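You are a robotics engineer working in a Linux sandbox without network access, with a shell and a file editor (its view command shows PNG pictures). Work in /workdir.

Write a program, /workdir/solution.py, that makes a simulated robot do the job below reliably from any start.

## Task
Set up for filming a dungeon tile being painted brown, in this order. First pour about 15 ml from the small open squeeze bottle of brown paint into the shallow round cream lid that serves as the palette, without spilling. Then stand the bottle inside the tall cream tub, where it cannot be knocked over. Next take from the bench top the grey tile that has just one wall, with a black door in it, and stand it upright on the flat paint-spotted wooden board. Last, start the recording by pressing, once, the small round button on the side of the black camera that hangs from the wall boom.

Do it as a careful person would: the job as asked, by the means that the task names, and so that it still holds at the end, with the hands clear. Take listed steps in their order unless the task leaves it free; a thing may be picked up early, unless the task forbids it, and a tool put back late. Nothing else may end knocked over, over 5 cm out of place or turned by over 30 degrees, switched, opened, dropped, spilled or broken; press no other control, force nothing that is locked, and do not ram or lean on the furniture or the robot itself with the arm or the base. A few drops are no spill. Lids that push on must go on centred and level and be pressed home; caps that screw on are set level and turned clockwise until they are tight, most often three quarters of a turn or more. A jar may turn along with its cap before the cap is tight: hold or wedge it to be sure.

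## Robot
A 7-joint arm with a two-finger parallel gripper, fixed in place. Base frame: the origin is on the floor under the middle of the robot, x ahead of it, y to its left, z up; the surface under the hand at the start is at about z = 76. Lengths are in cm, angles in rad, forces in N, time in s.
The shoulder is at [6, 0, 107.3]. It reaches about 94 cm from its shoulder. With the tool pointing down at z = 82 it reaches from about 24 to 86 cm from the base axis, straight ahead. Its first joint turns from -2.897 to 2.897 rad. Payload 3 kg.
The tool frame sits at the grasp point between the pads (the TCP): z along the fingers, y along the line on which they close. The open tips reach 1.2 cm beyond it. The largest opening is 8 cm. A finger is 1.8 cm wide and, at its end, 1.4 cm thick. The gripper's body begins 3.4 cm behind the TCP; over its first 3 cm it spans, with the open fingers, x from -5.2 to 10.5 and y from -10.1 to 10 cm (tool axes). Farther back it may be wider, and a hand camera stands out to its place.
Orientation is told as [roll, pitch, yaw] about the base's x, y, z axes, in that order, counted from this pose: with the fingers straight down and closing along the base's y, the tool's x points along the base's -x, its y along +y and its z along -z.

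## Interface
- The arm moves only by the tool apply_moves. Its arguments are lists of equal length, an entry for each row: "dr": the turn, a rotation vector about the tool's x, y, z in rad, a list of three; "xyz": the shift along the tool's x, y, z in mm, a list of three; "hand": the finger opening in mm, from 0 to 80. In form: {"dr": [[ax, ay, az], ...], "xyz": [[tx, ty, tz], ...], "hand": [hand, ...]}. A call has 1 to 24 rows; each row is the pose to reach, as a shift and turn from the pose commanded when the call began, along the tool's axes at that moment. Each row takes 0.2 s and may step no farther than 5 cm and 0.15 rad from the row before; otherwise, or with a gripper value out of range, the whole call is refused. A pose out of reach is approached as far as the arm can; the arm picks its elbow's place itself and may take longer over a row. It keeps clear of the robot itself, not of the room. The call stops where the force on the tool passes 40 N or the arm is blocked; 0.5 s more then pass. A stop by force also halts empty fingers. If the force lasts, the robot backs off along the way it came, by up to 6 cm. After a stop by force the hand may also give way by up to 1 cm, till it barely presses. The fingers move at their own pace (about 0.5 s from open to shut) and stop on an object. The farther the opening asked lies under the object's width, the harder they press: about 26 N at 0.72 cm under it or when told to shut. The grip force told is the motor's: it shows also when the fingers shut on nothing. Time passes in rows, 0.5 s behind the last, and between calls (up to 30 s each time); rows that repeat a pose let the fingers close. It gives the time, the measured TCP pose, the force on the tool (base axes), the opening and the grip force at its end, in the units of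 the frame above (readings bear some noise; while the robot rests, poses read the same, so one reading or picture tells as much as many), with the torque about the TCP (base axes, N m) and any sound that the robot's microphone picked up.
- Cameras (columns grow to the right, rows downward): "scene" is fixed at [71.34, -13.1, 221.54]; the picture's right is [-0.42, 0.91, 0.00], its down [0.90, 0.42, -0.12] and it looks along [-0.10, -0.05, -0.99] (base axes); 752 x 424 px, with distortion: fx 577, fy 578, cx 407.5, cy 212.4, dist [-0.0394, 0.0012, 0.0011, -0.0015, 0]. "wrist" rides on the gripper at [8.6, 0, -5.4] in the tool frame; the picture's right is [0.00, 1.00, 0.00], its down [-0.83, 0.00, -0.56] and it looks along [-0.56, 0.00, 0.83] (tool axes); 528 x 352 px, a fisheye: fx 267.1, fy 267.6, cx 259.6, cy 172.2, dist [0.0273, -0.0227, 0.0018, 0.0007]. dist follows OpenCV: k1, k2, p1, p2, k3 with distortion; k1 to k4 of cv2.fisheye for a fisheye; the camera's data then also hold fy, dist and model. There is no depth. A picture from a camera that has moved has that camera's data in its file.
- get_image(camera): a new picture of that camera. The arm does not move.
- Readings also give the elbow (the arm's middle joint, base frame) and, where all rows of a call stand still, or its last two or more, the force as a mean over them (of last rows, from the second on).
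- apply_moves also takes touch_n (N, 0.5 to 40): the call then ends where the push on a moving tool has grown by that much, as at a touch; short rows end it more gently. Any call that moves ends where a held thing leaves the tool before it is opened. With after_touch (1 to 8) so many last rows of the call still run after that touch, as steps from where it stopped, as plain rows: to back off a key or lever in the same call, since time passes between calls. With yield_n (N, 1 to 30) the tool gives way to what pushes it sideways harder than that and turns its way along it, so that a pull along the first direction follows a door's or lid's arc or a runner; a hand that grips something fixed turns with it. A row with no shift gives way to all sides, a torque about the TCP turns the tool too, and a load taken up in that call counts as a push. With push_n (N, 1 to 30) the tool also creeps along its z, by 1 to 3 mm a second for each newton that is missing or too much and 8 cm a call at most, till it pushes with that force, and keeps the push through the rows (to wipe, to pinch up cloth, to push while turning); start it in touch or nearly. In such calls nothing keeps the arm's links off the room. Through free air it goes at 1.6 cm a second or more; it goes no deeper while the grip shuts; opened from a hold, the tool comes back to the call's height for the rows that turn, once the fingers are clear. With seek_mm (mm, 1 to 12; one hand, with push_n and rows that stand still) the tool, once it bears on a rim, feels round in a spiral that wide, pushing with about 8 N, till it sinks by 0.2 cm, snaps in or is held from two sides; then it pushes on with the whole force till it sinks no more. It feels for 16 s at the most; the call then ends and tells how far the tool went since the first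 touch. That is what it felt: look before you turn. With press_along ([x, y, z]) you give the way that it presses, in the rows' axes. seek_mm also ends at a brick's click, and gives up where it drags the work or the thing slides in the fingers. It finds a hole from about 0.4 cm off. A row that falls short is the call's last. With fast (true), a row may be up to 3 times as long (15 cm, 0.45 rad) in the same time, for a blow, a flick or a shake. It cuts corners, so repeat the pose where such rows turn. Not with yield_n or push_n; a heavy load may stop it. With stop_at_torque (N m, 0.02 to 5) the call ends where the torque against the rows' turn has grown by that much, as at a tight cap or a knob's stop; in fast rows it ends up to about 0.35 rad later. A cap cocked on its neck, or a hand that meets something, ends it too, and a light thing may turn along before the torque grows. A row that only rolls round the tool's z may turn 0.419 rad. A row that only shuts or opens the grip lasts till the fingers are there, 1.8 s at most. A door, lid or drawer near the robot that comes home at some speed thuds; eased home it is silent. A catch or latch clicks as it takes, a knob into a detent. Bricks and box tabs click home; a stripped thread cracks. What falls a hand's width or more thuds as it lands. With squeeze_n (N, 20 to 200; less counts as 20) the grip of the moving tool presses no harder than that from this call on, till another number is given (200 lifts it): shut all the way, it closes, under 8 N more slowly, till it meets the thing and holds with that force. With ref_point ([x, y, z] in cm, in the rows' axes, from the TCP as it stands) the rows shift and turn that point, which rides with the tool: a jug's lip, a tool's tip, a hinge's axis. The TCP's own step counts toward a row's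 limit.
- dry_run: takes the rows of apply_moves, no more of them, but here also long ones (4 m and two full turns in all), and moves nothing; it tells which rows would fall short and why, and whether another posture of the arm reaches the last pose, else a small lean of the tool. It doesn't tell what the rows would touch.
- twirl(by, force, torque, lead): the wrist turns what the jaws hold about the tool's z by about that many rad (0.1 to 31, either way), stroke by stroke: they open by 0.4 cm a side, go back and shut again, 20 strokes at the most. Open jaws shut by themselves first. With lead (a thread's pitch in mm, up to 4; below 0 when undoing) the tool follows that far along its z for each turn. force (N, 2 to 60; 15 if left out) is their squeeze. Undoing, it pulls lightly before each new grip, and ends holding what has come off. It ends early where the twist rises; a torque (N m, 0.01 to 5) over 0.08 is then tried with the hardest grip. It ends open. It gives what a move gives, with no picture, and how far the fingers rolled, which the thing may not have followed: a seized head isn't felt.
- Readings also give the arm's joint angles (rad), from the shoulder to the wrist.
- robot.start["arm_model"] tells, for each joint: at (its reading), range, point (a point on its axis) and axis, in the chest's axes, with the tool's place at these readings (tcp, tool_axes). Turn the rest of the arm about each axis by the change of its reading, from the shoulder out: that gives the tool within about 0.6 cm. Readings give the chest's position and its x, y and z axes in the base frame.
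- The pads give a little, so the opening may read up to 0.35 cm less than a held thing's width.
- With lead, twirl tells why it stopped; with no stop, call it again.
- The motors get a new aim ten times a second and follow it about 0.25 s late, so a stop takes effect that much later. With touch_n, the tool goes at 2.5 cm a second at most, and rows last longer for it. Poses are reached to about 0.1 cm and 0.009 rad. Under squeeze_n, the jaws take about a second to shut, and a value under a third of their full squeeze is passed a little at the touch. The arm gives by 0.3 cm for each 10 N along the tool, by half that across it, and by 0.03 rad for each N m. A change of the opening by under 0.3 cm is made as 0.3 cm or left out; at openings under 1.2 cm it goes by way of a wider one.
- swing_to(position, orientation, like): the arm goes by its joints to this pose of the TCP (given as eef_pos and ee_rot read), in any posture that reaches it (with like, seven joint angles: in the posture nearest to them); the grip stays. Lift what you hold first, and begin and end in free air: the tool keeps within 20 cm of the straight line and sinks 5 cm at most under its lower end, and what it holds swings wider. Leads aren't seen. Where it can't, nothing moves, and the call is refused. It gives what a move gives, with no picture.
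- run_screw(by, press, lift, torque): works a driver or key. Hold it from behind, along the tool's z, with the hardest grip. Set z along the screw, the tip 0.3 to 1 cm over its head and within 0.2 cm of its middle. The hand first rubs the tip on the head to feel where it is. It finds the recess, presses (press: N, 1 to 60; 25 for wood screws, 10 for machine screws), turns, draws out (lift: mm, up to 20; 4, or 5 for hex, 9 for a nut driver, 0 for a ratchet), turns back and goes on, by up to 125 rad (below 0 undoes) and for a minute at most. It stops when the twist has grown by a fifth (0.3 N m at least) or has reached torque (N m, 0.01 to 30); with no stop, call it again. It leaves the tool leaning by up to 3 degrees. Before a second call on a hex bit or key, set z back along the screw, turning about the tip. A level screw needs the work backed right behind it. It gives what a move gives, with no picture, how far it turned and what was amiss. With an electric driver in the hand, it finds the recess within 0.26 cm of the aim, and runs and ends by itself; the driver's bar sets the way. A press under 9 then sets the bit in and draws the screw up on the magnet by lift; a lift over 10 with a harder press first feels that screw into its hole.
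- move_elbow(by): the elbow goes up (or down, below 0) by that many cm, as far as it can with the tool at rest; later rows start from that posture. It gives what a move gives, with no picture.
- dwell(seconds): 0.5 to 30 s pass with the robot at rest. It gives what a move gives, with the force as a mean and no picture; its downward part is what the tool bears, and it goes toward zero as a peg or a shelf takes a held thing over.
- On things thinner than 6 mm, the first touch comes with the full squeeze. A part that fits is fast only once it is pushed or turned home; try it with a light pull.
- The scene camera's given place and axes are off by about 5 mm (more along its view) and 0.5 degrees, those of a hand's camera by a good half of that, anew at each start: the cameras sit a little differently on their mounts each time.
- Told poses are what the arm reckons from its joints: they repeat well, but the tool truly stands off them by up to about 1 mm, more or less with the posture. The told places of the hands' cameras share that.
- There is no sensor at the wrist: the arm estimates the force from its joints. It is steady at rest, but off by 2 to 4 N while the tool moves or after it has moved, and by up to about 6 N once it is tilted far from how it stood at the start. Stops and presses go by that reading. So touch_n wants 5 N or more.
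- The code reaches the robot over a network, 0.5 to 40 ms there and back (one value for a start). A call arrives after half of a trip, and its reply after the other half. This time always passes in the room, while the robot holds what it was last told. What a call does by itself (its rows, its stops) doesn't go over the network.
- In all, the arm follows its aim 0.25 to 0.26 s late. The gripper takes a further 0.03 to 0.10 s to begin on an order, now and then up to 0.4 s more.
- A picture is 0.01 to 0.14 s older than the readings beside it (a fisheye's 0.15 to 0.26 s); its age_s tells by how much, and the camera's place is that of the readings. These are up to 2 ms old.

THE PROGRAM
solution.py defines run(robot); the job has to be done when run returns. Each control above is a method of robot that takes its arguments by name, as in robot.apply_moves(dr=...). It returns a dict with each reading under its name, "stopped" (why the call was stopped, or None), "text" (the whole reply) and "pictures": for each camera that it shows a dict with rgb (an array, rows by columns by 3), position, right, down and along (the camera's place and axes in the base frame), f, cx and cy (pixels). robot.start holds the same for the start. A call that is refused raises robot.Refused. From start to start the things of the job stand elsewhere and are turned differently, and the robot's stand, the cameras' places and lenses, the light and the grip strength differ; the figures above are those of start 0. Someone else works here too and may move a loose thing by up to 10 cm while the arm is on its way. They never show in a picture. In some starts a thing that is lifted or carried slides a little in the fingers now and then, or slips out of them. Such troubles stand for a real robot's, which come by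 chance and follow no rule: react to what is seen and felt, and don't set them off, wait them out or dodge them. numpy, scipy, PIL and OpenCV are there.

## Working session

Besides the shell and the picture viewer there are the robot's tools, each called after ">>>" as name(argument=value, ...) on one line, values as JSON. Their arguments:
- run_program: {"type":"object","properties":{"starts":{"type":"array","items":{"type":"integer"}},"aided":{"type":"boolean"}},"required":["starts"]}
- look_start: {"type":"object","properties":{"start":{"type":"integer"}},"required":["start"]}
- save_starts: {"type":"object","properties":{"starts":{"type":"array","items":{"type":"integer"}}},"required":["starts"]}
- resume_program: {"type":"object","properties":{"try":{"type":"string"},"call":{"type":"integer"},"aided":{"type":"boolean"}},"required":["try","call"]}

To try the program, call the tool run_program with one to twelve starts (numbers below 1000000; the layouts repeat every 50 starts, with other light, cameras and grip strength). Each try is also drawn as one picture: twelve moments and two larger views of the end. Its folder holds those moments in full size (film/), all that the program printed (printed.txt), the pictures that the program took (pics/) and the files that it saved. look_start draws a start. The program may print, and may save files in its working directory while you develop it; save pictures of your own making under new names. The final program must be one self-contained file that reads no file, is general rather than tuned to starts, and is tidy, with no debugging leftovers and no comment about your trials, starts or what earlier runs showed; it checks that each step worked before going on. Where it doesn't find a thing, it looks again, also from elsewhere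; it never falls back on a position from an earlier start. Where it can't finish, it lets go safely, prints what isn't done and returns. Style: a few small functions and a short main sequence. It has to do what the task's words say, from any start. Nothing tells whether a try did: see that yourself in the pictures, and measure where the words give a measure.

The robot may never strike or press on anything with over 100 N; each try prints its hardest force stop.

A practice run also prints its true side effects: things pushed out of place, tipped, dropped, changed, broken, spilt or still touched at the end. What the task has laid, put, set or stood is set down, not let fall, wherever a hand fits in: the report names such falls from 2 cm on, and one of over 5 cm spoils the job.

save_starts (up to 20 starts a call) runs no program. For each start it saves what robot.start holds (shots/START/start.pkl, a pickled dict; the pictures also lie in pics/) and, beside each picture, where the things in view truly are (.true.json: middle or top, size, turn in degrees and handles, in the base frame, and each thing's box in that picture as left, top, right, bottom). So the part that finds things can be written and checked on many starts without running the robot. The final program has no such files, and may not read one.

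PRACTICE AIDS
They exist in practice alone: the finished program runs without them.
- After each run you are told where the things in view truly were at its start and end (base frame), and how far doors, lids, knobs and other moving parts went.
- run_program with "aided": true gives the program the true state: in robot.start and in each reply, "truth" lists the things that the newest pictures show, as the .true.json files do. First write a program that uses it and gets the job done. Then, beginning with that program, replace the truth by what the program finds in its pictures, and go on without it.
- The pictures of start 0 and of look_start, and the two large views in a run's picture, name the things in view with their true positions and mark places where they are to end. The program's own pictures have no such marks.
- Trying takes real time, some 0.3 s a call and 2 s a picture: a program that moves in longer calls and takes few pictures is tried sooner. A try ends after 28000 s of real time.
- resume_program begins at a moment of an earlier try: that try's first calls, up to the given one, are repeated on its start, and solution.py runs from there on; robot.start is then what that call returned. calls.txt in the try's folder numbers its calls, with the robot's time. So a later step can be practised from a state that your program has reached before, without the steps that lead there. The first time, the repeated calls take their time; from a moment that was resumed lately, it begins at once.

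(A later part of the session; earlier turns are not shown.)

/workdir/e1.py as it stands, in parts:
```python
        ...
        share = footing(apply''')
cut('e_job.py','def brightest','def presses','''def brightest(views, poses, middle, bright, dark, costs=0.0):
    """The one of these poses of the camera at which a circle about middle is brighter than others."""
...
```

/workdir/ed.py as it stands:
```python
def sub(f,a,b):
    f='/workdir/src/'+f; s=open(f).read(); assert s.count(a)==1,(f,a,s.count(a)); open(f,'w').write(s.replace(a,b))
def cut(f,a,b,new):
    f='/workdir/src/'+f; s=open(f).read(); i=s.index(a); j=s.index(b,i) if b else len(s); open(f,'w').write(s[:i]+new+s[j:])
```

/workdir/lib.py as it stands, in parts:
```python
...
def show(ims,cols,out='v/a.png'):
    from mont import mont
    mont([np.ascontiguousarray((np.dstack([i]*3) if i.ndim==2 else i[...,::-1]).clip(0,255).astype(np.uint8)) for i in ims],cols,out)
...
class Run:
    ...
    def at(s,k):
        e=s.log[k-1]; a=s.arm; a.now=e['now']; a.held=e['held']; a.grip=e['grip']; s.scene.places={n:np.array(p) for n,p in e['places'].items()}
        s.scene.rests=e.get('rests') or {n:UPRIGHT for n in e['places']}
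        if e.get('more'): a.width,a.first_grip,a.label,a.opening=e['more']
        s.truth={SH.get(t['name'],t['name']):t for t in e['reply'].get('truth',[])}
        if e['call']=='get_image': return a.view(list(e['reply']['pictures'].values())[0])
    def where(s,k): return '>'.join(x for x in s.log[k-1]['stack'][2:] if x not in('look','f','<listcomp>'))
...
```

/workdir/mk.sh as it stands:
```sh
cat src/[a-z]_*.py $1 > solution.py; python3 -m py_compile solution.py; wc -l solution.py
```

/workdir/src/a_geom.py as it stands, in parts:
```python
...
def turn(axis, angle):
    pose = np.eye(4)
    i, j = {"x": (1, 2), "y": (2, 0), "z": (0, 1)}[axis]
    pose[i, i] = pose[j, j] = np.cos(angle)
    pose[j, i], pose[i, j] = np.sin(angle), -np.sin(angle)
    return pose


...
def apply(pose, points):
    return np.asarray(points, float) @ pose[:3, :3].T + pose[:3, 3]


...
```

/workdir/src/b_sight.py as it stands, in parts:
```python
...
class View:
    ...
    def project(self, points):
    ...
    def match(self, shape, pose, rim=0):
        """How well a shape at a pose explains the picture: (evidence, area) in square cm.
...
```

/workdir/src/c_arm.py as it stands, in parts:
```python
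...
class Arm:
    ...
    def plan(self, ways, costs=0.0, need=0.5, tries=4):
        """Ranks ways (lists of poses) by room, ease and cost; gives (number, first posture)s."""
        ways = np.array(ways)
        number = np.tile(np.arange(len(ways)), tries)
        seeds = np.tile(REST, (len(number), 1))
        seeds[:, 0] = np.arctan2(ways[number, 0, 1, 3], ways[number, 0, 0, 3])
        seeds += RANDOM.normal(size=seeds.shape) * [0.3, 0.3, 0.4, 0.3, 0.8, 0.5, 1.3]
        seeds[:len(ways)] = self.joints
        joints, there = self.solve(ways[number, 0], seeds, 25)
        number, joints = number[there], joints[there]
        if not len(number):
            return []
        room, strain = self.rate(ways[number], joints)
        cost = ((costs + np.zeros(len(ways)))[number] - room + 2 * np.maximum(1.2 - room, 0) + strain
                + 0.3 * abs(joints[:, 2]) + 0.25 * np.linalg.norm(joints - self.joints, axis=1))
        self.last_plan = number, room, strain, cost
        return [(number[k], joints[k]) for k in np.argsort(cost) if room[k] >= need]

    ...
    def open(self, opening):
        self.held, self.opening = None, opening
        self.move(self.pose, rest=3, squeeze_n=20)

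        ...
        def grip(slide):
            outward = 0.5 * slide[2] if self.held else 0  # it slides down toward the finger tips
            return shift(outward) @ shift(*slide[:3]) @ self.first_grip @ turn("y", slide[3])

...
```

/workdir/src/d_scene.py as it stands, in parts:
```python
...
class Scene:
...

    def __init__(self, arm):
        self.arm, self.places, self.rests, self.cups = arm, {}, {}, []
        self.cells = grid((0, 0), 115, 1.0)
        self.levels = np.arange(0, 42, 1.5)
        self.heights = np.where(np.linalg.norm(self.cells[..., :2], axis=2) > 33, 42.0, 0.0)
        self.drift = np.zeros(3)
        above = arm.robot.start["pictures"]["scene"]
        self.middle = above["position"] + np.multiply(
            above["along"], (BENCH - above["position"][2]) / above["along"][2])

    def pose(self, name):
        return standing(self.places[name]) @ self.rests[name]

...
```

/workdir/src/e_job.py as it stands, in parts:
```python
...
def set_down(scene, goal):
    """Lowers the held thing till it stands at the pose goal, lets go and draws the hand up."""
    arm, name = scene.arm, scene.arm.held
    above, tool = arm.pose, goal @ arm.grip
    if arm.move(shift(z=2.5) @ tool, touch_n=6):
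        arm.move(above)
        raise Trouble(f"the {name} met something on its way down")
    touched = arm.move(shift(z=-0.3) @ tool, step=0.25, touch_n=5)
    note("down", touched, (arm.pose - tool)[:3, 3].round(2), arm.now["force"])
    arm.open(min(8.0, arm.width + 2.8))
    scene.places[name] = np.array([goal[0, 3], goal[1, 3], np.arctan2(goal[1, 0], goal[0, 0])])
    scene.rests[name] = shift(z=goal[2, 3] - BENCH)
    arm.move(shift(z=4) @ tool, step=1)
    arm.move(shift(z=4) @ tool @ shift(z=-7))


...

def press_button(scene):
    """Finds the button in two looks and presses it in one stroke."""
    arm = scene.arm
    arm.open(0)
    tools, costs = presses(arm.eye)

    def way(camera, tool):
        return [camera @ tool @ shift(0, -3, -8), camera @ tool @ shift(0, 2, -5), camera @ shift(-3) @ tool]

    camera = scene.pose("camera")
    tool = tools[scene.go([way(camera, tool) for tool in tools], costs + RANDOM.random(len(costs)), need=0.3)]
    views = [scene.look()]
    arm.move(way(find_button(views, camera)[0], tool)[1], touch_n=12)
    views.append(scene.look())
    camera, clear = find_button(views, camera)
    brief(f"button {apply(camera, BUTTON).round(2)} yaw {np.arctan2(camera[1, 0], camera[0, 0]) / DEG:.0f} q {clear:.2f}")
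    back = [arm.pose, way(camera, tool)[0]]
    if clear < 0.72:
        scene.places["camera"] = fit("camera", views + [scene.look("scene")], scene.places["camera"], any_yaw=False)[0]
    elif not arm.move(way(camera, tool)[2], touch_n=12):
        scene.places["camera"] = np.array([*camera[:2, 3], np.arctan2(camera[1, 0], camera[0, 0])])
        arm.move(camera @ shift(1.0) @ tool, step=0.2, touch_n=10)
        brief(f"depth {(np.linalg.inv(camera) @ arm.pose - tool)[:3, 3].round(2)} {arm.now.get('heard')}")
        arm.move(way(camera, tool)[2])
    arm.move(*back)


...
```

```bash
cd /workdir && export OMP_NUM_THREADS=1 OPENBLAS_NUM_THREADS=1 && cat > t86.py <<'E'
from lib import *
note=lambda *a:None
for f in sorted(g for a in sys.argv[1:] for g in glob.glob(f'runs/{a}*')):
    r=Run(f[5:])
    w=[k for k in r.pics if r.where(k).endswith('stow_bottle>watch')]
    i=[k for k in r.pics if r.where(k)=='stow>inspect']
    if not w or not i: continue
    k=w[-1]; r.at(k); T0=dict(r.truth); tool0=r.arm.pose
    e=r.log[k]; tub=e['places']['tub']; grip=e['grip']
    sd=[j for j in range(k+1,i[0]) if 'set_down' in r.where(j)]
    r.at(sd[1]); P=r.arm.pose@np.linalg.inv(grip); F=r.arm.now['force']; stopped=bool(r.arm.now['stopped'])
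    r.at(i[0]); T1=r.truth
    h=np.arctan2(P[1,0],P[0,0]); R=turn('z',-h)[:2,:2]; c0=np.array(T0['tub']['centre'][:2])
    b=[t for n,t in T1.items() if n=='bottle']
    B0=T0.get('bottle'); Pb=tool0@np.linalg.inv(grip)
    print(f[5:],'tub err',(R@(tub[:2]-c0)).round(1),'cmd',(R@(P[:2,3]-c0)).round(1),'z',(P[2,3]-76.4).round(1),'inhand',B0 and (R@(np.array(B0['centre'][:2])-apply(Pb,(0,0,5.05))[:2])).round(1),B0 and B0.get('tilt'),'end',b and (R@(np.array(b[0]['centre'][:2])-c0)).round(1),b and b[0].get('tilt'),'tub',(R@(np.array(T1['tub']['centre'][:2])-c0)).round(1),stopped,'lean',round(np.degrees(np.arccos(-grip[2,2]))))
E
python3 t86.py 054 055 056
```

```text
054_start22 tub err [-0.2 -0.1] cmd [-0.2 -0.1] z 1.2 inhand [-0.1 -0. ] 1 end [-0.2 -0. ] 0 tub [0. 0.] False lean 45
054_start35 tub err [-0.2 -0.3] cmd [-0.1 -0.3] z 0.9 inhand [-0.1  0.1] 1 end [-0.2 -0.1] 0 tub [0. 0.] False lean 40
054_start36 tub err [-0.3 -0. ] cmd [-0.3  0.1] z 1.1 inhand [0. 0.] 1 end [-0.3  0.1] 0 tub [0. 0.] False lean 46
054_start37 tub err [-0.1 -0.1] cmd [-0.1 -0.2] z 1.2 inhand [0. 0.] 1 end [ 0.  -0.1] 0 tub [0. 0.] False lean 46
054_start38 tub err [ 0.4 -0.2] cmd [ 0.4 -0.2] z 1.1 inhand [-0.3  0. ] 1 end [ 0.2 -1.9] 0 tub [ 0.1 -0.7] False lean 47
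054_start39 tub err [-0.2  0. ] cmd [-0.1  0.1] z 1.1 inhand [ 0. -0.] 0 end [-0.2  0.1] 0 tub [0. 0.] False lean 46
055_start21 tub err [-0.1  0. ] cmd [-0.2  0. ] z 1.1 inhand [-0.3 -0.1] 2 end [-0.4 -0.1] 0 tub [0. 0.] False lean 47
055_start22 tub err [-0.1 -0.2] cmd [-0.2 -0.1] z 1.2 inhand [-0.  -0.1] 1 end [-0.2 -0.2] 0 tub [0. 0.] False lean 46
055_start26 tub err [-0.2  0.1] cmd [-0.2  0. ] z 0.7 inhand [-0.1 -0. ] 1 end [-0.2 -0.6] 0 tub [0. 0.] False lean 32
055_start27 tub err [-0.2  0. ] cmd [-0.2 -0. ] z 1.1 inhand [-0.2 -0. ] 1 end [-0.5  1.5] 0 tub [-0.1  0.4] False lean 47
055_start36 tub err [-0.2  0. ] cmd [-0.2  0. ] z 1.2 inhand [-0.1  0. ] 0 end [-0.4 -0. ] 0 tub [0. 0.] False lean 46
055_start37 tub err [-0.3 -0. ] cmd [-0.3 -0.1] z 1.1 inhand [-0.  0.] 1 end [-0.3 -0.1] 0 tub [0. 0.] False lean 37
055_start38 tub err [-0.  -0.1] cmd [-0.1 -0.1] z 1.2 inhand [-0.3  0.1] 1 end [-0.3 -0. ] 0 tub [0. 0.] False lean 46
056_start400 tub err [-0.2  0. ] cmd [-0.2  0. ] z 1.2 inhand [-0.1 -0. ] 2 end [-0.2  0.1] 0 tub [0. 0.] False lean 47
056_start401 tub err [-0.1  0.1] cmd [-0.2  0.2] z 1.1 inhand [-0.2  0.1] 2 end [-0.2  0.1] 0 tub [0. 0.] False lean 43
056_start402 tub err [-0.1 -0.1] cmd [-0.  -0.1] z 1.1 inhand [-0.1  0. ] 0 end [ 0.4 -1.8] 0 tub [-0.  -0.5] False lean 42
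056_start403 tub err [0.4 0.2] cmd [0.4 0.2] z 1.3 inhand [-0.3 -0. ] 2 end [0.2 0. ] 0 tub [0. 0.] False lean 45
056_start404 tub err [0.2 0.2] cmd [0.2 0.1] z 1.2 inhand [-0.2 -0. ] 1 end [0.1 0.2] 0 tub [0. 0.] False lean 47
056_start405 tub err [-0.   0.2] cmd [-0.1  0.2] z 1.1 inhand [-0.3 -0.1] 2 end [-0.3  0.2] 0 tub [0. 0.] False lean 47
056_start406 tub err [0.1 0.1] cmd [ 0. -0.] z 0.8 inhand [-0.1 -0.1] 1 end [-0.2 -0.1] 0 tub [0. 0.] False lean 36
056_start407 tub err [-0.3  0.1] cmd [-0.3  0.1] z 0.9 inhand [-0.  -0.1] 1 end [0.  1.5] 0 tub [-0.   0.4] False lean 39
056_start408 tub err [ 0.5 -0.1] cmd [ 0.5 -0. ] z 1.2 inhand [-0.3  0.1] 2 end [0.3 0.1] 0 tub [0. 0.] False lean 47
056_start409 tub err [-0.2  0.1] cmd [-0.2  0.2] z 1.2 inhand [-0.2  0.1] 2 end [-0.3  0.2] 0 tub [0. 0.] False lean 47
```

```bash
cd /workdir && export OMP_NUM_THREADS=1 OPENBLAS_NUM_THREADS=1 && python3 - <<'E'
from lib import *
for f in ('056_start402','056_start407','056_start403'):
    r=Run(f)
    w=[k for k in r.pics if r.where(k).endswith('stow_bottle>watch')][-1]
    for k in range(w,w+8):
        e=r.log[k-1]; n=e['now']; print(f[-3:],k,r.where(k)[-24:],np.round(n['eef_pos'],2),np.round(n['force'],1),n['finger_gap'],n['gripper_force'],n['time_s'],n.get('heard'))
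E
```

```text
402 115 ttempt>stow_bottle>watch [45.66 73.9  94.25] [-0.9  0.3  0.5] 2.99 17.6 240.7 None
402 116 attempt>stow_bottle>move [45.76 73.99 94.21] [-0.7  0.6  0.1] 2.99 17.9 242.2 None
402 117 tow_bottle>set_down>move [45.73 73.95 88.44] [-0.7  1.3 -0.6] 2.99 17.9 245.5 None
402 118 tow_bottle>set_down>move [45.73 73.96 85.61] [-0.3  1.5  0.9] 2.99 17.5 248.8 None
402 119 ottle>set_down>open>move [45.73 73.96 85.61] [-0.4  1.4  1.4] 5.89 0.0 250.4 None
402 120 tow_bottle>set_down>move [45.72 73.94 89.9 ] [-0.4  0.6  0. ] 5.89 0.1 252.3 None
402 121 tow_bottle>set_down>move [41.21 72.76 95.17] [0.  1.4 0.2] 5.89 0.1 253.8 None
402 122 stow>inspect [41.21 72.76 95.17] [0.  1.4 0.2] 5.89 0.1 253.8 None
407 89 ttempt>stow_bottle>watch [73.81 31.78 94.19] [-1.8 -0.9 -1.1] 2.99 21.9 189.0 None
407 90 attempt>stow_bottle>move [73.82 31.78 94.2 ] [-1.2 -0.9 -1.1] 2.99 21.1 190.5 None
407 91 tow_bottle>set_down>move [73.84 31.87 88.46] [ 0.2  1.  -0.2] 2.99 21.3 193.7 None
407 92 tow_bottle>set_down>move [73.88 31.77 85.62] [-2.1  0.7 -1.7] 2.99 21.2 197.1 None
407 93 ottle>set_down>open>move [73.88 31.76 85.62] [-2.   0.3 -1.6] 5.89 0.0 198.6 None
407 94 tow_bottle>set_down>move [73.85 31.81 89.89] [-1.   1.7 -1.4] 5.89 0.1 200.5 None
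407 95 tow_bottle>set_down>move [70.03 29.59 95.4 ] [-1.4 -0.7  0. ] 5.89 0.1 202.0 None
407 96 stow>inspect [70.03 29.59 95.4 ] [-1.4 -0.7  0. ] 5.89 0.1 202.0 None
403 72 ttempt>stow_bottle>watch [71.13 20.55 94.23] [-1.2  2.5 -2. ] 3.05 18.2 155.6 None
403 73 attempt>stow_bottle>move [71.43 20.42 94.21] [ 0.6  2.5 -0.1] 3.05 18.8 157.0 None
403 74 tow_bottle>set_down>move [71.39 20.25 88.4 ] [0.7 1.2 0. ] 3.05 18.7 160.3 None
403 75 tow_bottle>set_down>move [71.44 20.33 85.59] [-1.1  1.   0.1] 3.05 19.0 163.6 None
403 76 ottle>set_down>open>move [71.44 20.34 85.59] [-0.9  2.1  0.3] 5.86 0.1 165.1 None
403 77 tow_bottle>set_down>move [71.42 20.41 89.94] [-0.1  2.8 -0.6] 5.86 0.2 167.0 None
403 78 tow_bottle>set_down>move [70.13 25.08 94.9 ] [-1.   2.4 -0.8] 5.86 0.0 168.6 None
403 79 stow>inspect [70.13 25.08 94.9 ] [-1.   2.4 -0.8] 5.86 0.0 168.6 None
```

```bash
cd /workdir && cat > solution.py <<'E'
def run(robot):
    def see(tag):
        r=robot.get_image(camera='wrist')
        print(tag,[(t['name'][:6],t['centre'],t.get('tilt')) for t in r['truth'] if t['name'] in('earth stone paint bottle','cream mixing tub')])
    def go(h,n=1):
        r=robot.apply_moves(dr=[[0,0,0]]*n,xyz=[[0,0,0]]*n,hand=[h]*n,squeeze_n=20); return r['finger_gap']
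    see('held')
    see(go(58,4)); robot.dwell(seconds=2); see('later')
E
```

```text
(no output)
```

>>> resume_program(try="056_start402", call=118, aided=true)

```text
start 402: the program ran to its end; ended at 253 s after 5 calls; force stops 0; side effects: earth stone is still touched; picture: runs/057_start402/film.png
truly, at the start (base frame, cm): earth stone paint bottle middle [21.8, 59.2, 81.1], turned -163.0 degrees; palette lid middle [60.0, 29.7, 76.9], turned 122.0 degrees; cream mixing tub middle [46.0, 74.1, 80.0], turned -64.0 degrees; single doorway tile middle [19.6, 66.4, 78.9], turned 127.0 degrees; drying board middle [33.1, 52.9, 76.3], turned -161.0 degrees; overhead camera middle [41.4, 35.8, 102.7], turned to -35.0 degrees (shut -35.0, open 35.0)
truly, at the end (base frame, cm): earth stone paint bottle middle [46.8, 72.7, 81.5], turned 120.0 degrees; palette lid middle [60.0, 29.7, 76.9], turned 122.0 degrees; cream mixing tub middle [46.2, 73.5, 80.0], turned -64.0 degrees; single doorway tile middle [19.6, 66.4, 78.9], turned 127.0 degrees; drying board middle [33.1, 52.9, 76.3], turned -161.0 degrees; blue acrylic bottle middle [45.1, 90.9, 85.8], turned -62.0 degrees; blue acrylic bottle cap middle [45.1, 90.9, 96.5], turned -62.0 degrees; gold paint bottle middle [64.5, 82.7, 86.4], turned -9.0 degrees; clear drip cup middle [64.2, 84.1, 81.0], turned -45.0 degrees; crumpled white wrapper middle [60.7, 89.1, 76.7], its own corners [[56.0, 88.6, 76.0], [60.7, 84.5, 76.0], [65.4, 90.0, 76.6], [60.5, 93.9, 76.2]], 72% lying open; rinse water cup middle [57.0, 51.9, 81.0], turned -45.0 degrees; clear wrapping film middle [51.1, 97.9, 76.1], its own corners [[37.4, 105.9, 76.0], [59.1, 84.1, 76.0], [64.9, 89.9, 76.0], [43.1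, 111.7, 76.1]], 100% lying open; clear mixing cup middle [72.2, 74.3, 83.8], turned -45.0 degrees; clear mixing cup middle [72.2, 74.3, 82.4], turned -45.0 degrees; clear mixing cup middle [72.2, 74.3, 81.0], turned -45.0 degrees; pack of paper plates middle [53.8, 105.5, 82.3], turned -45.0 degrees
truly, parts that move: overhead camera turns from -35 (shut) to 35 (open) degrees: -35 at the start, -35 to -35 on the way, -35 at the end; camera boom turns from -12 (shut) to 75 (open) degrees: -12 at the start, -12 to -12 on the way, -12 at the end
held [('earth ', [45.9, 74.0, 82.6], 1), ('cream ', [46.0, 74.1, 80.0], 0)]
5.8 [('earth ', [46.8, 72.7, 81.5], 2), ('cream ', [46.2, 73.5, 80.0], 0)]
later [('earth ', [46.8, 72.7, 81.5], 2), ('cream ', [46.2, 73.5, 80.0], 0)]
```

```bash
cd /workdir && cat > solution.py <<'E'
def run(robot):
    def see(tag):
        r=robot.get_image(camera='wrist')
        print(tag,[(t['centre'],t.get('tilt')) for t in r['truth'] if t['name'] in('earth stone paint bottle','cream mixing tub')])
    def go(h,n=1,**k):
        r=robot.apply_moves(dr=[[0,0,0]]*n,xyz=[[0,0,0]]*n,hand=[h]*n,**k); return r['finger_gap'],r['gripper_force']
    for h in (35,39,44,50,58): see(go(h,2))
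    robot.apply_moves(dr=[[0,0,0]]*6,xyz=[[5*k,0,-5*k] for k in range(1,7)],hand=[58]*6)
    robot.apply_moves(dr=[[0,0,0]]*6,xyz=[[0,0,-20*k] for k in range(1,7)],hand=[58]*6)
    robot.get_image(camera='wrist')
E
```

```text
(no output)
```

>>> resume_program(try="056_start402", call=118, aided=true)

```text
start 402: the program ran to its end; ended at 258 s after 13 calls; force stops 0; side effects: none; picture: runs/058_start402/film.png
truly, at the start (base frame, cm): earth stone paint bottle middle [21.8, 59.2, 81.1], turned -163.0 degrees; palette lid middle [60.0, 29.7, 76.9], turned 122.0 degrees; cream mixing tub middle [46.0, 74.1, 80.0], turned -64.0 degrees; single doorway tile middle [19.6, 66.4, 78.9], turned 127.0 degrees; drying board middle [33.1, 52.9, 76.3], turned -161.0 degrees; overhead camera middle [41.4, 35.8, 102.7], turned to -35.0 degrees (shut -35.0, open 35.0)
truly, at the end (base frame, cm): earth stone paint bottle middle [46.4, 72.9, 81.5], turned 118.0 degrees; palette lid middle [60.0, 29.7, 76.9], turned 122.0 degrees; cream mixing tub middle [46.0, 74.0, 80.0], turned -64.0 degrees; single doorway tile middle [19.6, 66.4, 78.9], turned 127.0 degrees; drying board middle [33.1, 52.9, 76.3], turned -161.0 degrees; earth stone paint bottle cap middle [31.8, 67.2, 77.9], turned -45.0 degrees; blue acrylic bottle cap middle [45.1, 90.9, 96.5], turned -62.0 degrees; blue acrylic bottle middle [45.1, 90.9, 85.8], turned -62.0 degrees; rinse water cup middle [57.0, 51.9, 81.0], turned -45.0 degrees; gold paint bottle middle [64.5, 82.7, 86.4], turned -9.0 degrees; clear drip cup middle [64.2, 84.1, 81.0], turned -45.0 degrees; overhead camera middle [41.4, 35.8, 102.7], turned to -35.0 degrees (shut -35.0, open 35.0); gold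 paint bottle cap middle [64.3, 83.9, 78.1], turned -9.0 degrees; crumpled white wrapper middle [60.7, 89.1, 76.7], its own corners [[56.0, 88.6, 76.0], [60.7, 84.5, 76.0], [65.4, 90.0, 76.6], [60.5, 93.9, 76.2]], 72% lying open; clear wrapping film middle [51.1, 97.9, 76.1], its own corners [[37.4, 105.9, 76.0], [59.1, 84.1, 76.0], [64.9, 89.9, 76.0], [43.1, 111.7, 76.1]], 100% lying open; black ink pot lid middle [15.2, 100.1, 79.9], turned -45.0 degrees
truly, parts that move: overhead camera turns from -35 (shut) to 35 (open) degrees: -35 at the start, -35 to -35 on the way, -35 at the end
(3.48, 0.1) [([46.2, 73.5, 81.6], 8), ([46.0, 74.1, 80.0], 0)]
(3.89, 0.1) [([46.3, 73.4, 81.6], 6), ([46.0, 74.1, 80.0], 0)]
(4.38, 0.0) [([46.3, 73.2, 81.5], 4), ([46.0, 74.1, 80.0], 0)]
(4.99, 0.0) [([46.4, 73.1, 81.5], 2), ([46.0, 74.0, 80.0], 0)]
(5.8, 0.0) [([46.4, 72.9, 81.5], 0), ([46.0, 74.0, 80.0], 0)]
```

```bash
cd /workdir && export OMP_NUM_THREADS=1 OPENBLAS_NUM_THREADS=1 && python3 - <<'E'
from ed import *
sub('e_job.py','''    arm.open(min(8.0, arm.width + 2.8))
''','''    for wider in (0.6, 2.8):  # the thing settles between the fingers first
        arm.open(min(8.0, arm.width + wider))
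''')
E
cat > mkfinal.py <<'E'
import re,glob,ast,sys
src=''.join(open(f).read() for f in sorted(glob.glob('/workdir/src/[a-z]_*.py')) if 'a_note' not in f)
out=[]
for l in src.split('\n'):
    s=l.strip()
    if re.match(r'(note|brief)\(',s) or re.match(r'if .*: brief\(',s) or 'last_plan' in s: continue
    out.append(l)
t='\n'.join(out); t=re.sub(r'\n{4,}','\n\n\n',t)
t=re.sub(r'\n+(# -{20,} .*)\n',r'\n\n\n\1\n',t)
t=t.rstrip()+'\n'
tree=ast.parse(t)
open(sys.argv[1],'w').write(t)
print(len(t.split('\n')),'lines')
for i,l in enumerate(t.split('\n'),1):
    if len(l)>120: print('long',i,len(l),l.strip()[:60])
names=[n.id for n in ast.walk(tree) if isinstance(n,ast.Name) and isinstance(n.ctx,ast.Load)]+[n.attr for n in ast.walk(tree) if isinstance(n,ast.Attribute) and isinstance(n.ctx,ast.Load)]
for n in ast.walk(tree):
    if isinstance(n,ast.Name) and isinstance(n.ctx,ast.Store) and n.id not in names and n.id!='_': print('unused',n.id,n.lineno)
    if isinstance(n,ast.Attribute) and isinstance(n.ctx,ast.Store) and n.attr not in names: print('unused attr',n.attr,n.lineno)
    if isinstance(n,ast.FunctionDef):
        if n.name not in names and n.name not in('run','__init__'): print('unused def',n.name)
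        loads={x.id for x in ast.walk(n) if isinstance(x,ast.Name) and isinstance(x.ctx,ast.Load)}
        for x in ast.walk(n):
            if isinstance(x,ast.Name) and isinstance(x.ctx,ast.Store) and x.id not in loads and x.id!='_': print('unused local',x.id,x.lineno)
            if isinstance(x,ast.ExceptHandler) and x.name and x.name not in loads: print('unused exc',x.lineno)
            if isinstance(x,ast.arg) and x.arg not in loads and x.arg!='self': print('unused arg',x.arg,x.lineno)
    if isinstance(n,ast.alias) and (n.asname or n.name) not in names: print('unused import',n.name)
E
python3 mkfinal.py v/final.py
```

```text
1296 lines
long 732 124 free = np.pad(cv2.erode(cv2.medianBlur(np.uint8(free), 7), c
unused local touched 958
unused exc 992
unused local cap 1192
unused touched 958
unused cap 1192
```

```bash
cd /workdir && sh mk.sh dev_log.py
```

```text
1371 solution.py
```

>>> run_program(starts=[410,411,412,413,414,415,416,417,418,419], aided=true)

```text
start 410: the program ran to its end; ended at 268 s after 146 calls; force stops 0; side effects: none; picture: runs/059_start410/film.png
truly, at the start (base frame, cm): earth stone paint bottle middle [79.6, 36.2, 81.1], turned -125.0 degrees; palette lid middle [59.5, 6.1, 76.9], turned 132.0 degrees; cream mixing tub middle [67.2, 29.4, 80.0], turned 3.0 degrees; single doorway tile middle [53.4, 48.1, 78.9], turned 32.0 degrees; drying board middle [44.2, 18.3, 76.3], turned -67.0 degrees
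truly, at the end (base frame, cm): earth stone paint bottle middle [67.0, 29.6, 81.5], turned 177.0 degrees; palette lid middle [59.5, 6.1, 76.9], turned 132.0 degrees; cream mixing tub middle [67.2, 29.4, 80.0], turned 3.0 degrees; single doorway tile middle [44.2, 18.2, 79.5], turned 37.0 degrees; drying board middle [44.2, 18.3, 76.3], turned -67.0 degrees; overhead camera middle [69.7, 14.6, 102.7], turned to -34.9 degrees (shut -35.0, open 35.0)
truly, parts that move: overhead camera turns from -35 (shut) to 35 (open) degrees: -35 at the start, -35 to -34.9 on the way, -34.9 at the end; camera boom turns from -12 (shut) to 75 (open) degrees: -12 at the start, -12 to -12 on the way, -12 at the end; overhead camera record key slides from 0 (shut) to 2 (open) mm: -0 at the start, -0 to 1.4 on the way, -0 at the end
follow [0.  0.1 0.1 3.6] -0.72 | SLID bottle 36 [-0.  -0.1  0.1 -0.6] | (86.7/87) | ml 8.5/59 | (88.1/88) | ml 14.4/60 | SLID bottle 69 [ 0.  -0.1  0.4  3.9] | follow [0.  0.2 0.4 8. ] -0.57 | SLID bottle 71 [-0.1 -0.   0.1 -0.1] | STOP 93 travel the held thing left the tool; the commanded pose is now the measured one | TROUBLE the tile slipped out of the fingers | found tile [51.8 48.4 76. ] up [0. 0. 1.] | button [ 68.76  18.   103.62] yaw -30 q 0.92 | depth [ 0.05 -0.   -0.01] click | cpu 59

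start 411: the program ran to its end; ended at 277 s after 166 calls; force stops 0; side effects: none; picture: runs/059_start411/film.png
truly, at the start (base frame, cm): earth stone paint bottle middle [58.0, 19.2, 81.1], turned -11.0 degrees; palette lid middle [60.7, 7.6, 76.9], turned -58.0 degrees; cream mixing tub middle [73.3, 55.8, 80.0], turned 47.0 degrees; single doorway tile middle [53.5, 56.6, 78.9], turned 4.0 degrees; drying board middle [59.6, 35.6, 76.3], turned -89.0 degrees; overhead camera record key middle [61.8, 17.8, 103.5], slid to -0.0 (shut 0.0, open 0.2); overhead camera middle [62.7, 14.6, 102.7], turned to -35.0 degrees (shut -35.0, open 35.0)
truly, at the end (base frame, cm): earth stone paint bottle middle [73.5, 55.2, 81.5], turned 82.0 degrees; palette lid middle [60.7, 7.6, 76.9], turned -58.0 degrees; cream mixing tub middle [73.3, 55.8, 80.0], turned 47.0 degrees; single doorway tile middle [59.6, 35.2, 79.5], turned -44.0 degrees; drying board middle [59.6, 35.6, 76.3], turned -89.0 degrees; overhead camera record key middle [61.8, 17.8, 103.5], slid to -0.0 (shut 0.0, open 0.2); overhead camera middle [62.7, 14.6, 102.7], turned to -34.9 degrees (shut -35.0, open 35.0)
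truly, parts that move: overhead camera record key slides from 0 (shut) to 2 (open) mm: -0 at the start, -0 to 1.4 on the way, -0 at the end; overhead camera turns from -35 (shut) to 35 (open) degrees: -35 at the start, -35 to -34.9 on the way, -34.9 at the end; centre unit first drawer slides from 0 (shut) to 110 (open) mm: -0 at the start, -0 to -0 on the way, -0 at the end; near unit first drawer slides from 0 (shut) to 110 (open) mm: 0 at the start, 0 to 0 on the way, 0 at the end
STOP 27 take stopped in row 5: the held thing left the tool; the commanded pose is now t | TROUBLE the bottle slipped out of the fingers | found bottle [57.6 18.8 76. ] up [0. 0. 1.] | (86.7/86) | ml 9.4/67 | (88.1/89) | ml 14.3/64 | MOVED single doorway tile [53.5 56.6 78.9]->[60.9 57.  78.9] tilt 0 call 115 | lost tile [ 1.38 -0.05  0.02] 0.11 | found tile [61.  56.9 76. ] up [0. 0. 1.] | button [ 61.68  17.82 103.45] yaw -26 q 0.95 | depth [-0.04  0.07 -0.01] click | cpu 53

start 412: the program ran to its end; ended at 393 s after 228 calls; force stops 0; side effects: none; picture: runs/059_start412/film.png
truly, at the start (base frame, cm): earth stone paint bottle middle [63.3, -6.6, 81.1], turned 60.0 degrees; palette lid middle [70.7, -34.6, 76.9], turned -130.0 degrees; cream mixing tub middle [91.9, 2.3, 80.0], turned -94.0 degrees; single doorway tile middle [61.6, 25.5, 78.9], turned -124.0 degrees; drying board middle [42.3, 7.2, 76.3], turned -173.0 degrees; overhead camera middle [54.6, -24.0, 102.7], turned to -35.0 degrees (shut -35.0, open 35.0); camera boom middle [82.1, -25.8, 142.0], turned to -12.0 degrees (shut -12.0, open 75.0)
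truly, at the end (base frame, cm): earth stone paint bottle middle [91.7, 2.2, 81.5], turned -165.0 degrees; palette lid middle [70.7, -34.6, 76.9], turned -130.0 degrees; cream mixing tub middle [91.9, 2.3, 80.0], turned -94.0 degrees; single doorway tile middle [42.3, 7.5, 79.5], turned -84.0 degrees; drying board middle [42.3, 7.2, 76.3], turned -173.0 degrees; overhead camera record key middle [56.3, -21.1, 103.5], slid to -0.0 (shut 0.0, open 0.2); overhead camera middle [54.6, -24.0, 102.7], turned to -35.0 degrees (shut -35.0, open 35.0)
truly, parts that move: overhead camera turns from -35 (shut) to 35 (open) degrees: -35 at the start, -35 to -35 on the way, -35 at the end; camera boom turns from -12 (shut) to 75 (open) degrees: -12 at the start, -12 to -12 on the way, -12 at the end; overhead camera record key slides from 0 (shut) to 2 (open) mm: -0 at the start, -0 to -0 on the way, -0 at the end; centre unit third drawer slides from 0 (shut) to 110 (open) mm: 0 at the start, 0 to 0 on the way, 0 at the end; centre unit fourth drawer slides from 0 (shut) to 110 (open) mm: 0 at the start, 0 to 0 on the way, 0 at the end; centre unit second drawer slides from 0 (shut) to 110 (open) mm: 0 at the start, 0 to 0 on the way, 0 at the end; centre unit fifth drawer slides from 0 (shut) to 110 (open) mm: 0 at the start, 0 to 0 on the way, 0 at the end; centre unit sixth drawer slides from 0 (shut) to 110 (open) mm: 0 at the start, 0 to 0 on the way, 0 at the end
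Stopped, as the button doesn't click. Not done: start the recording
tight | (86.5/86) | ml 9.8/44 | ml 6.1/42 | ml 6.9/57 | (88.2/89) | ml 18.7/50 | ml 22.1/39 | ml 21.9/36 | lost tub [0.64 0.59 0.  ] 0.14 | TROUBLE the tub has left its place | button [ 56.61 -20.86 103.58] yaw -73 q 0.31 | button [ 56.63 -20.85 103.58] yaw -72 q 0.32 | button [ 56.62 -20.83 103.58] yaw -72 q 0.31 | button [ 56.58 -21.03 103.62] yaw -71 q 0.32 | cpu 82

start 413: the program ran to its end; ended at 264 s after 142 calls; force stops 0; side effects: none; picture: runs/059_start413/film.png
truly, at the start (base frame, cm): earth stone paint bottle middle [82.0, 26.5, 81.1], turned 33.0 degrees; palette lid middle [68.7, 1.7, 76.9], turned 30.0 degrees; cream mixing tub middle [68.1, 43.5, 80.0], turned -55.0 degrees; single doorway tile middle [48.4, 42.1, 78.9], turned -132.0 degrees; drying board middle [52.1, 17.0, 76.3], turned 128.0 degrees; overhead camera middle [73.3, 4.0, 102.7], turned to -35.0 degrees (shut -35.0, open 35.0)
truly, at the end (base frame, cm): earth stone paint bottle middle [68.2, 43.4, 81.5], turned 81.0 degrees; palette lid middle [68.7, 1.7, 76.9], turned 30.0 degrees; cream mixing tub middle [68.1, 43.5, 80.0], turned -55.0 degrees; single doorway tile middle [52.1, 17.0, 79.5], turned -157.0 degrees; drying board middle [52.1, 17.0, 76.3], turned 128.0 degrees; overhead camera middle [73.3, 4.0, 102.7], turned to -32.9 degrees (shut -35.0, open 35.0)
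truly, parts that move: overhead camera turns from -35 (shut) to 35 (open) degrees: -35 at the start, -35 to -32.9 on the way, -32.9 at the end; overhead camera record key slides from 0 (shut) to 2 (open) mm: -0 at the start, -0 to 1.4 on the way, -0 at the end; tripod camera record key slides from 0 (shut) to 2 (open) mm: -0 at the start, -0 to -0 on the way, -0 at the end
(87.0/86) | ml 9.0/70 | (88.1/88) | ml 11.1/59 | (89.3/89) | ml 15.2/57 | ml 14.6/55 | ml 14.6/56 | SLID bottle 93 [ 0.1 -0.  -0.   7. ] | follow [0.  0.1 0.4 4.9] -0.59 | SLID bottle 95 [ 0.3  0.  -0.   3.8] | follow [0.  0.1 0.9 7.7] -0.56 | button [ 72.38   7.   103.45] yaw -29 q 0.95 | depth [-0.19  0.02 -0.03] click | cpu 63

start 414: the program ran to its end; ended at 230 s after 120 calls; force stops 0; side effects: none; picture: runs/059_start414/film.png
truly, at the start (base frame, cm): earth stone paint bottle middle [40.4, 61.0, 81.1], turned 172.0 degrees; palette lid middle [49.1, 54.1, 76.9], turned -105.0 degrees; cream mixing tub middle [43.4, 76.0, 80.0], turned 52.0 degrees; single doorway tile middle [3.8, 55.0, 78.9], turned -108.0 degrees; drying board middle [27.0, 42.6, 76.3], turned -13.0 degrees
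truly, at the end (base frame, cm): earth stone paint bottle middle [43.4, 75.8, 81.5], turned 150.0 degrees; palette lid middle [49.1, 54.1, 76.9], turned -105.0 degrees; cream mixing tub middle [43.4, 76.0, 80.0], turned 52.0 degrees; single doorway tile middle [26.9, 42.6, 79.5], turned -148.0 degrees; drying board middle [27.0, 42.6, 76.3], turned -13.0 degrees
truly, parts that move: overhead camera turns from -35 (shut) to 35 (open) degrees: -35 at the start, -35 to -33.1 on the way, -33.1 at the end; overhead camera record key slides from 0 (shut) to 2 (open) mm: -0 at the start, -0 to 1.3 on the way, -0 at the end
(86.5/85) | ml 7.0/53/0.8 | ml 9.2/68 | (88.3/88) | ml 14.6/58 | button [ 51.04  56.33 103.3 ] yaw 19 q 0.91 | depth [-0.12  0.03 -0.02] click | cpu 53

start 415: the program ran to its end; ended at 284 s after 147 calls; force stops 0; side effects: none; picture: runs/059_start415/film.png
truly, at the start (base frame, cm): earth stone paint bottle middle [36.1, 72.3, 81.1], turned 39.0 degrees; palette lid middle [34.0, 23.7, 76.9], turned -65.0 degrees; cream mixing tub middle [57.3, 68.0, 80.0], turned 27.0 degrees; single doorway tile middle [17.6, 75.3, 78.9], turned -141.0 degrees; drying board middle [18.3, 56.5, 76.3], turned 93.0 degrees; overhead camera middle [41.5, 35.8, 102.7], turned to -35.0 degrees (shut -35.0, open 35.0); camera boom middle [62.1, 53.9, 142.0], turned to -12.0 degrees (shut -12.0, open 75.0)
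truly, at the end (base frame, cm): earth stone paint bottle middle [56.9, 68.1, 81.5], turned 25.0 degrees; palette lid middle [34.0, 23.7, 76.9], turned -65.0 degrees; cream mixing tub middle [57.3, 68.0, 80.0], turned 27.0 degrees; single doorway tile middle [18.3, 56.3, 79.5], turned -131.0 degrees; drying board middle [18.3, 56.5, 76.3], turned 93.0 degrees; overhead camera record key middle [40.6, 39.0, 103.5], slid to -0.0 (shut 0.0, open 0.2); overhead camera middle [41.5, 35.8, 102.7], turned to -35.0 degrees (shut -35.0, open 35.0)
truly, parts that move: overhead camera turns from -35 (shut) to 35 (open) degrees: -35 at the start, -35 to -35 on the way, -35 at the end; camera boom turns from -12 (shut) to 75 (open) degrees: -12 at the start, -12 to -12 on the way, -12 at the end; spare toggle switch turns from -20 (shut) to 20 (open) degrees: -20 at the start, -20 to -20 on the way, -20 at the end; centre unit first drawer slides from 0 (shut) to 110 (open) mm: -0 at the start, -0 to -0 on the way, -0 at the end; overhead camera record key slides from 0 (shut) to 2 (open) mm: -0 at the start, -0 to 1.4 on the way, -0 at the end
(86.9/85) | ml 9.2/68 | (87.8/86) | ml 9.1/63 | (89.5/88) | ml 11.8/45 | ml 8.7/42 | ml 15.2/35 | button [ 40.44  39.09 103.75] yaw -29 q 0.95 | depth [ 0.06 -0.01 -0.01] click | cpu 68

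start 416: the program ran to its end; ended at 334 s after 183 calls; force stops 0; side effects: none; picture: runs/059_start416/film.png
truly, at the start (base frame, cm): earth stone paint bottle middle [45.3, 31.3, 81.1], turned -49.0 degrees; palette lid middle [69.7, 1.1, 76.9], turned -45.0 degrees; cream mixing tub middle [84.6, 34.2, 80.0], turned 112.0 degrees; single doorway tile middle [62.4, 9.4, 78.9], turned -139.0 degrees; drying board middle [76.2, 22.1, 76.3], turned 141.0 degrees; overhead camera record key middle [75.9, 10.7, 103.5], slid to -0.0 (shut 0.0, open 0.2); overhead camera middle [76.8, 7.5, 102.7], turned to -35.0 degrees (shut -35.0, open 35.0)
truly, at the end (base frame, cm): earth stone paint bottle middle [84.6, 34.5, 81.5], turned -168.0 degrees; palette lid middle [69.6, 1.1, 76.9], turned -45.0 degrees; cream mixing tub middle [84.6, 34.2, 80.0], turned 112.0 degrees; single doorway tile middle [75.8, 22.0, 79.5], turned -54.0 degrees; drying board middle [76.2, 22.1, 76.3], turned 141.0 degrees; overhead camera middle [76.8, 7.5, 102.7], turned to -35.0 degrees (shut -35.0, open 35.0)
truly, parts that move: overhead camera record key slides from 0 (shut) to 2 (open) mm: -0 at the start, -0 to 1.3 on the way, -0 at the end; overhead camera turns from -35 (shut) to 35 (open) degrees: -35 at the start, -35 to -35 on the way, -35 at the end; tripod camera shutter key slides from 0 (shut) to 2 (open) mm: -0 at the start, -0 to -0 on the way, -0 at the end; tripod camera record key slides from 0 (shut) to 2 (open) mm: -0 at the start, -0 to -0 on the way, -0 at the end; camera boom turns from -12 (shut) to 75 (open) degrees: -12 at the start, -12 to -12 on the way, -12 at the end
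follow [ 0.  -0.1  0.3  3.1] -0.49 | follow [ 0.  -0.1  0.1 -1.8] -0.64 | (86.6/86) | ml 8.4/56 | SLID bottle 53 [ 0.1 -0.1 -0.2 -2.3] | ml 7.8/48 | ml 8.4/69 | (88.0/86) | ml 8.3/45/0.7 | ml 5.9/56 | ml 6.5/46 | (89.5/88) | ml 24.4/27/0.8 | ml 22.7/44 | ml 16.1/70 | SLID bottle 127 [ 0.2 -0.  -0.2  1.9] | button [ 75.97  10.62 103.5 ] yaw -29 q 0.94 | depth [-0.22  0.04  0.01] click | cpu 71

start 417: the program ran to its end; ended at 248 s after 132 calls; force stops 0; side effects: none; picture: runs/059_start417/film.png
truly, at the start (base frame, cm): earth stone paint bottle middle [60.1, 53.0, 81.1], turned -99.0 degrees; palette lid middle [64.4, 13.1, 76.9], turned 67.0 degrees; cream mixing tub middle [78.3, 38.5, 80.0], turned 23.0 degrees; single doorway tile middle [32.3, 45.2, 78.9], turned 75.0 degrees; drying board middle [51.8, 27.6, 76.3], turned -124.0 degrees
truly, at the end (base frame, cm): earth stone paint bottle middle [78.2, 38.5, 81.5], turned -144.0 degrees; palette lid middle [64.4, 13.1, 76.9], turned 67.0 degrees; cream mixing tub middle [78.3, 38.5, 80.0], turned 23.0 degrees; single doorway tile middle [52.2, 27.7, 79.5], turned 41.0 degrees; drying board middle [51.8, 27.6, 76.3], turned -124.0 degrees
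truly, parts that move: overhead camera turns from -35 (shut) to 35 (open) degrees: -35 at the start, -35 to -35 on the way, -35 at the end; overhead camera record key slides from 0 (shut) to 2 (open) mm: -0 at the start, -0 to 1.4 on the way, -0 at the end
survey missed tile | (87.0/87) | ml 6.9/65 | (87.9/88) | ml 11.3/51 | ml 13.0/55 | ml 15.4/64 | button [ 68.75  17.7  103.45] yaw -28 q 0.97 | depth [-0.07  0.04  0.09] click | cpu 72

start 418: the program ran to its end; ended at 276 s after 146 calls; force stops 0; side effects: none; picture: runs/059_start418/film.png
truly, at the start (base frame, cm): earth stone paint bottle middle [70.5, 16.8, 81.1], turned 21.0 degrees; palette lid middle [78.1, -0.2, 76.9], turned 102.0 degrees; cream mixing tub middle [81.2, 42.9, 80.0], turned -92.0 degrees; single doorway tile middle [53.9, 41.7, 78.9], turned -167.0 degrees; drying board middle [60.0, 3.0, 76.3], turned -106.0 degrees; overhead camera middle [80.3, 4.0, 102.7], turned to -35.0 degrees (shut -35.0, open 35.0)
truly, at the end (base frame, cm): earth stone paint bottle middle [80.9, 42.9, 81.5], turned -23.0 degrees; palette lid middle [78.1, -0.2, 76.9], turned 102.0 degrees; cream mixing tub middle [81.2, 42.9, 80.0], turned -92.0 degrees; single doorway tile middle [59.8, 3.1, 79.5], turned 164.0 degrees; drying board middle [60.0, 3.0, 76.3], turned -106.0 degrees
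truly, parts that move: overhead camera turns from -35 (shut) to 35 (open) degrees: -35 at the start, -35 to -34.1 on the way, -34.1 at the end; tripod camera shutter key slides from 0 (shut) to 2 (open) mm: -0 at the start, -0 to -0 on the way, -0 at the end; tripod camera record key slides from 0 (shut) to 2 (open) mm: -0 at the start, -0 to -0 on the way, -0 at the end; camera boom turns from -12 (shut) to 75 (open) degrees: -12 at the start, -12 to -12 on the way, -12 at the end; near unit first drawer slides from 0 (shut) to 110 (open) mm: 0 at the start, 0 to 0 on the way, 0 at the end; overhead camera record key slides from 0 (shut) to 2 (open) mm: -0 at the start, -0 to 1.3 on the way, -0 at the end
(86.8/85) | ml 7.0/50/0.8 | ml 1.4/43 | ml 8.9/66 | (88.2/87) | ml 11.6/61 | (89.2/88) | ml 16.6/64 | button [ 79.31   7.24 103.42] yaw -26 q 0.95 | depth [ 0.05  0.03 -0.02] click | cpu 60

start 419: the program ran to its end; ended at 266 s after 140 calls; force stops 0; side effects: none; picture: runs/059_start419/film.png
truly, at the start (base frame, cm): earth stone paint bottle middle [47.8, 58.0, 81.1], turned -26.0 degrees; palette lid middle [53.1, 12.0, 76.9], turned 52.0 degrees; cream mixing tub middle [64.8, 60.5, 80.0], turned -174.0 degrees; single doorway tile middle [21.6, 65.3, 78.9], turned 2.0 degrees; drying board middle [33.4, 19.9, 76.3], turned 151.0 degrees
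truly, at the end (base frame, cm): earth stone paint bottle middle [64.7, 60.3, 81.5], turned -22.0 degrees; palette lid middle [53.1, 12.0, 76.9], turned 52.0 degrees; cream mixing tub middle [64.8, 60.5, 80.0], turned -174.0 degrees; single doorway tile middle [33.4, 19.8, 79.5], turned -59.0 degrees; drying board middle [33.4, 19.9, 76.3], turned 151.0 degrees; overhead camera record key middle [54.7, 24.9, 103.5], slid to -0.0 (shut 0.0, open 0.2); overhead camera middle [55.6, 21.6, 102.7], turned to -34.8 degrees (shut -35.0, open 35.0)
truly, parts that move: overhead camera turns from -35 (shut) to 35 (open) degrees: -35 at the start, -35 to -34.8 on the way, -34.8 at the end; overhead camera record key slides from 0 (shut) to 2 (open) mm: -0 at the start, -0 to 1.4 on the way, -0 at the end; camera boom turns from -12 (shut) to 75 (open) degrees: -12 at the start, -12 to -12 on the way, -12 at the end; tripod camera shutter key slides from 0 (shut) to 2 (open) mm: -0 at the start, -0 to -0 on the way, -0 at the end; centre unit first drawer slides from 0 (shut) to 110 (open) mm: -0 at the start, -0 to -0 on the way, -0 at the end
(86.4/85) | ml 10.0/36/0.9 | ml 9.0/71 | (88.1/87) | ml 10.3/61 | (89.4/88) | ml 14.0/60 | button [ 54.74  25.07 103.7 ] yaw -29 q 0.96 | depth [-0.04  0.01 -0.01] click | cpu 60
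```

```bash
cd /workdir && export OMP_NUM_THREADS=1 OPENBLAS_NUM_THREADS=1 && cat > t87.py <<'E'
from lib import *
note=lambda *a:None
r=Run(sys.argv[1]); ks=[k for k in r.pics if 'press_button' in r.where(k) and r.log[k-1]['args']['camera']=='wrist'][:int(sys.argv[2])]
B=np.array(eval(sys.argv[3])); ims=[];cs=[]
for k in ks:
    v=r.at(k); im=v.camera['rgb'].copy(); u=v.project(B)
    cs.append(cv2.resize((cv2.getRectSubPix(im,(132,88),(float(u[0]),float(u[1])))*2.0).clip(0,255),(396,264),interpolation=cv2.INTER_CUBIC))
    cv2.circle(im,tuple(u.round().astype(int)),14,(255,0,255),1); cv2.putText(im,str(k),(20,20),0,0.6,(255,255,0)); ims.append(cv2.resize(im,(396,264)))
    print(k,r.scene.places['camera'].round(2),np.linalg.norm(v.eye-B).round(1))
show(ims+cs,len(ks))
E
python3 t87.py 059_start412 4 "[56.3,-21.1,103.5]"
```

```text
195 [ 54.09 -24.75   5.05] 17.3
197 [ 54.09 -24.75   5.05] 13.9
203 [ 55.29 -24.55   5.08] 17.9
205 [ 55.29 -24.55   5.08] 13.9
```

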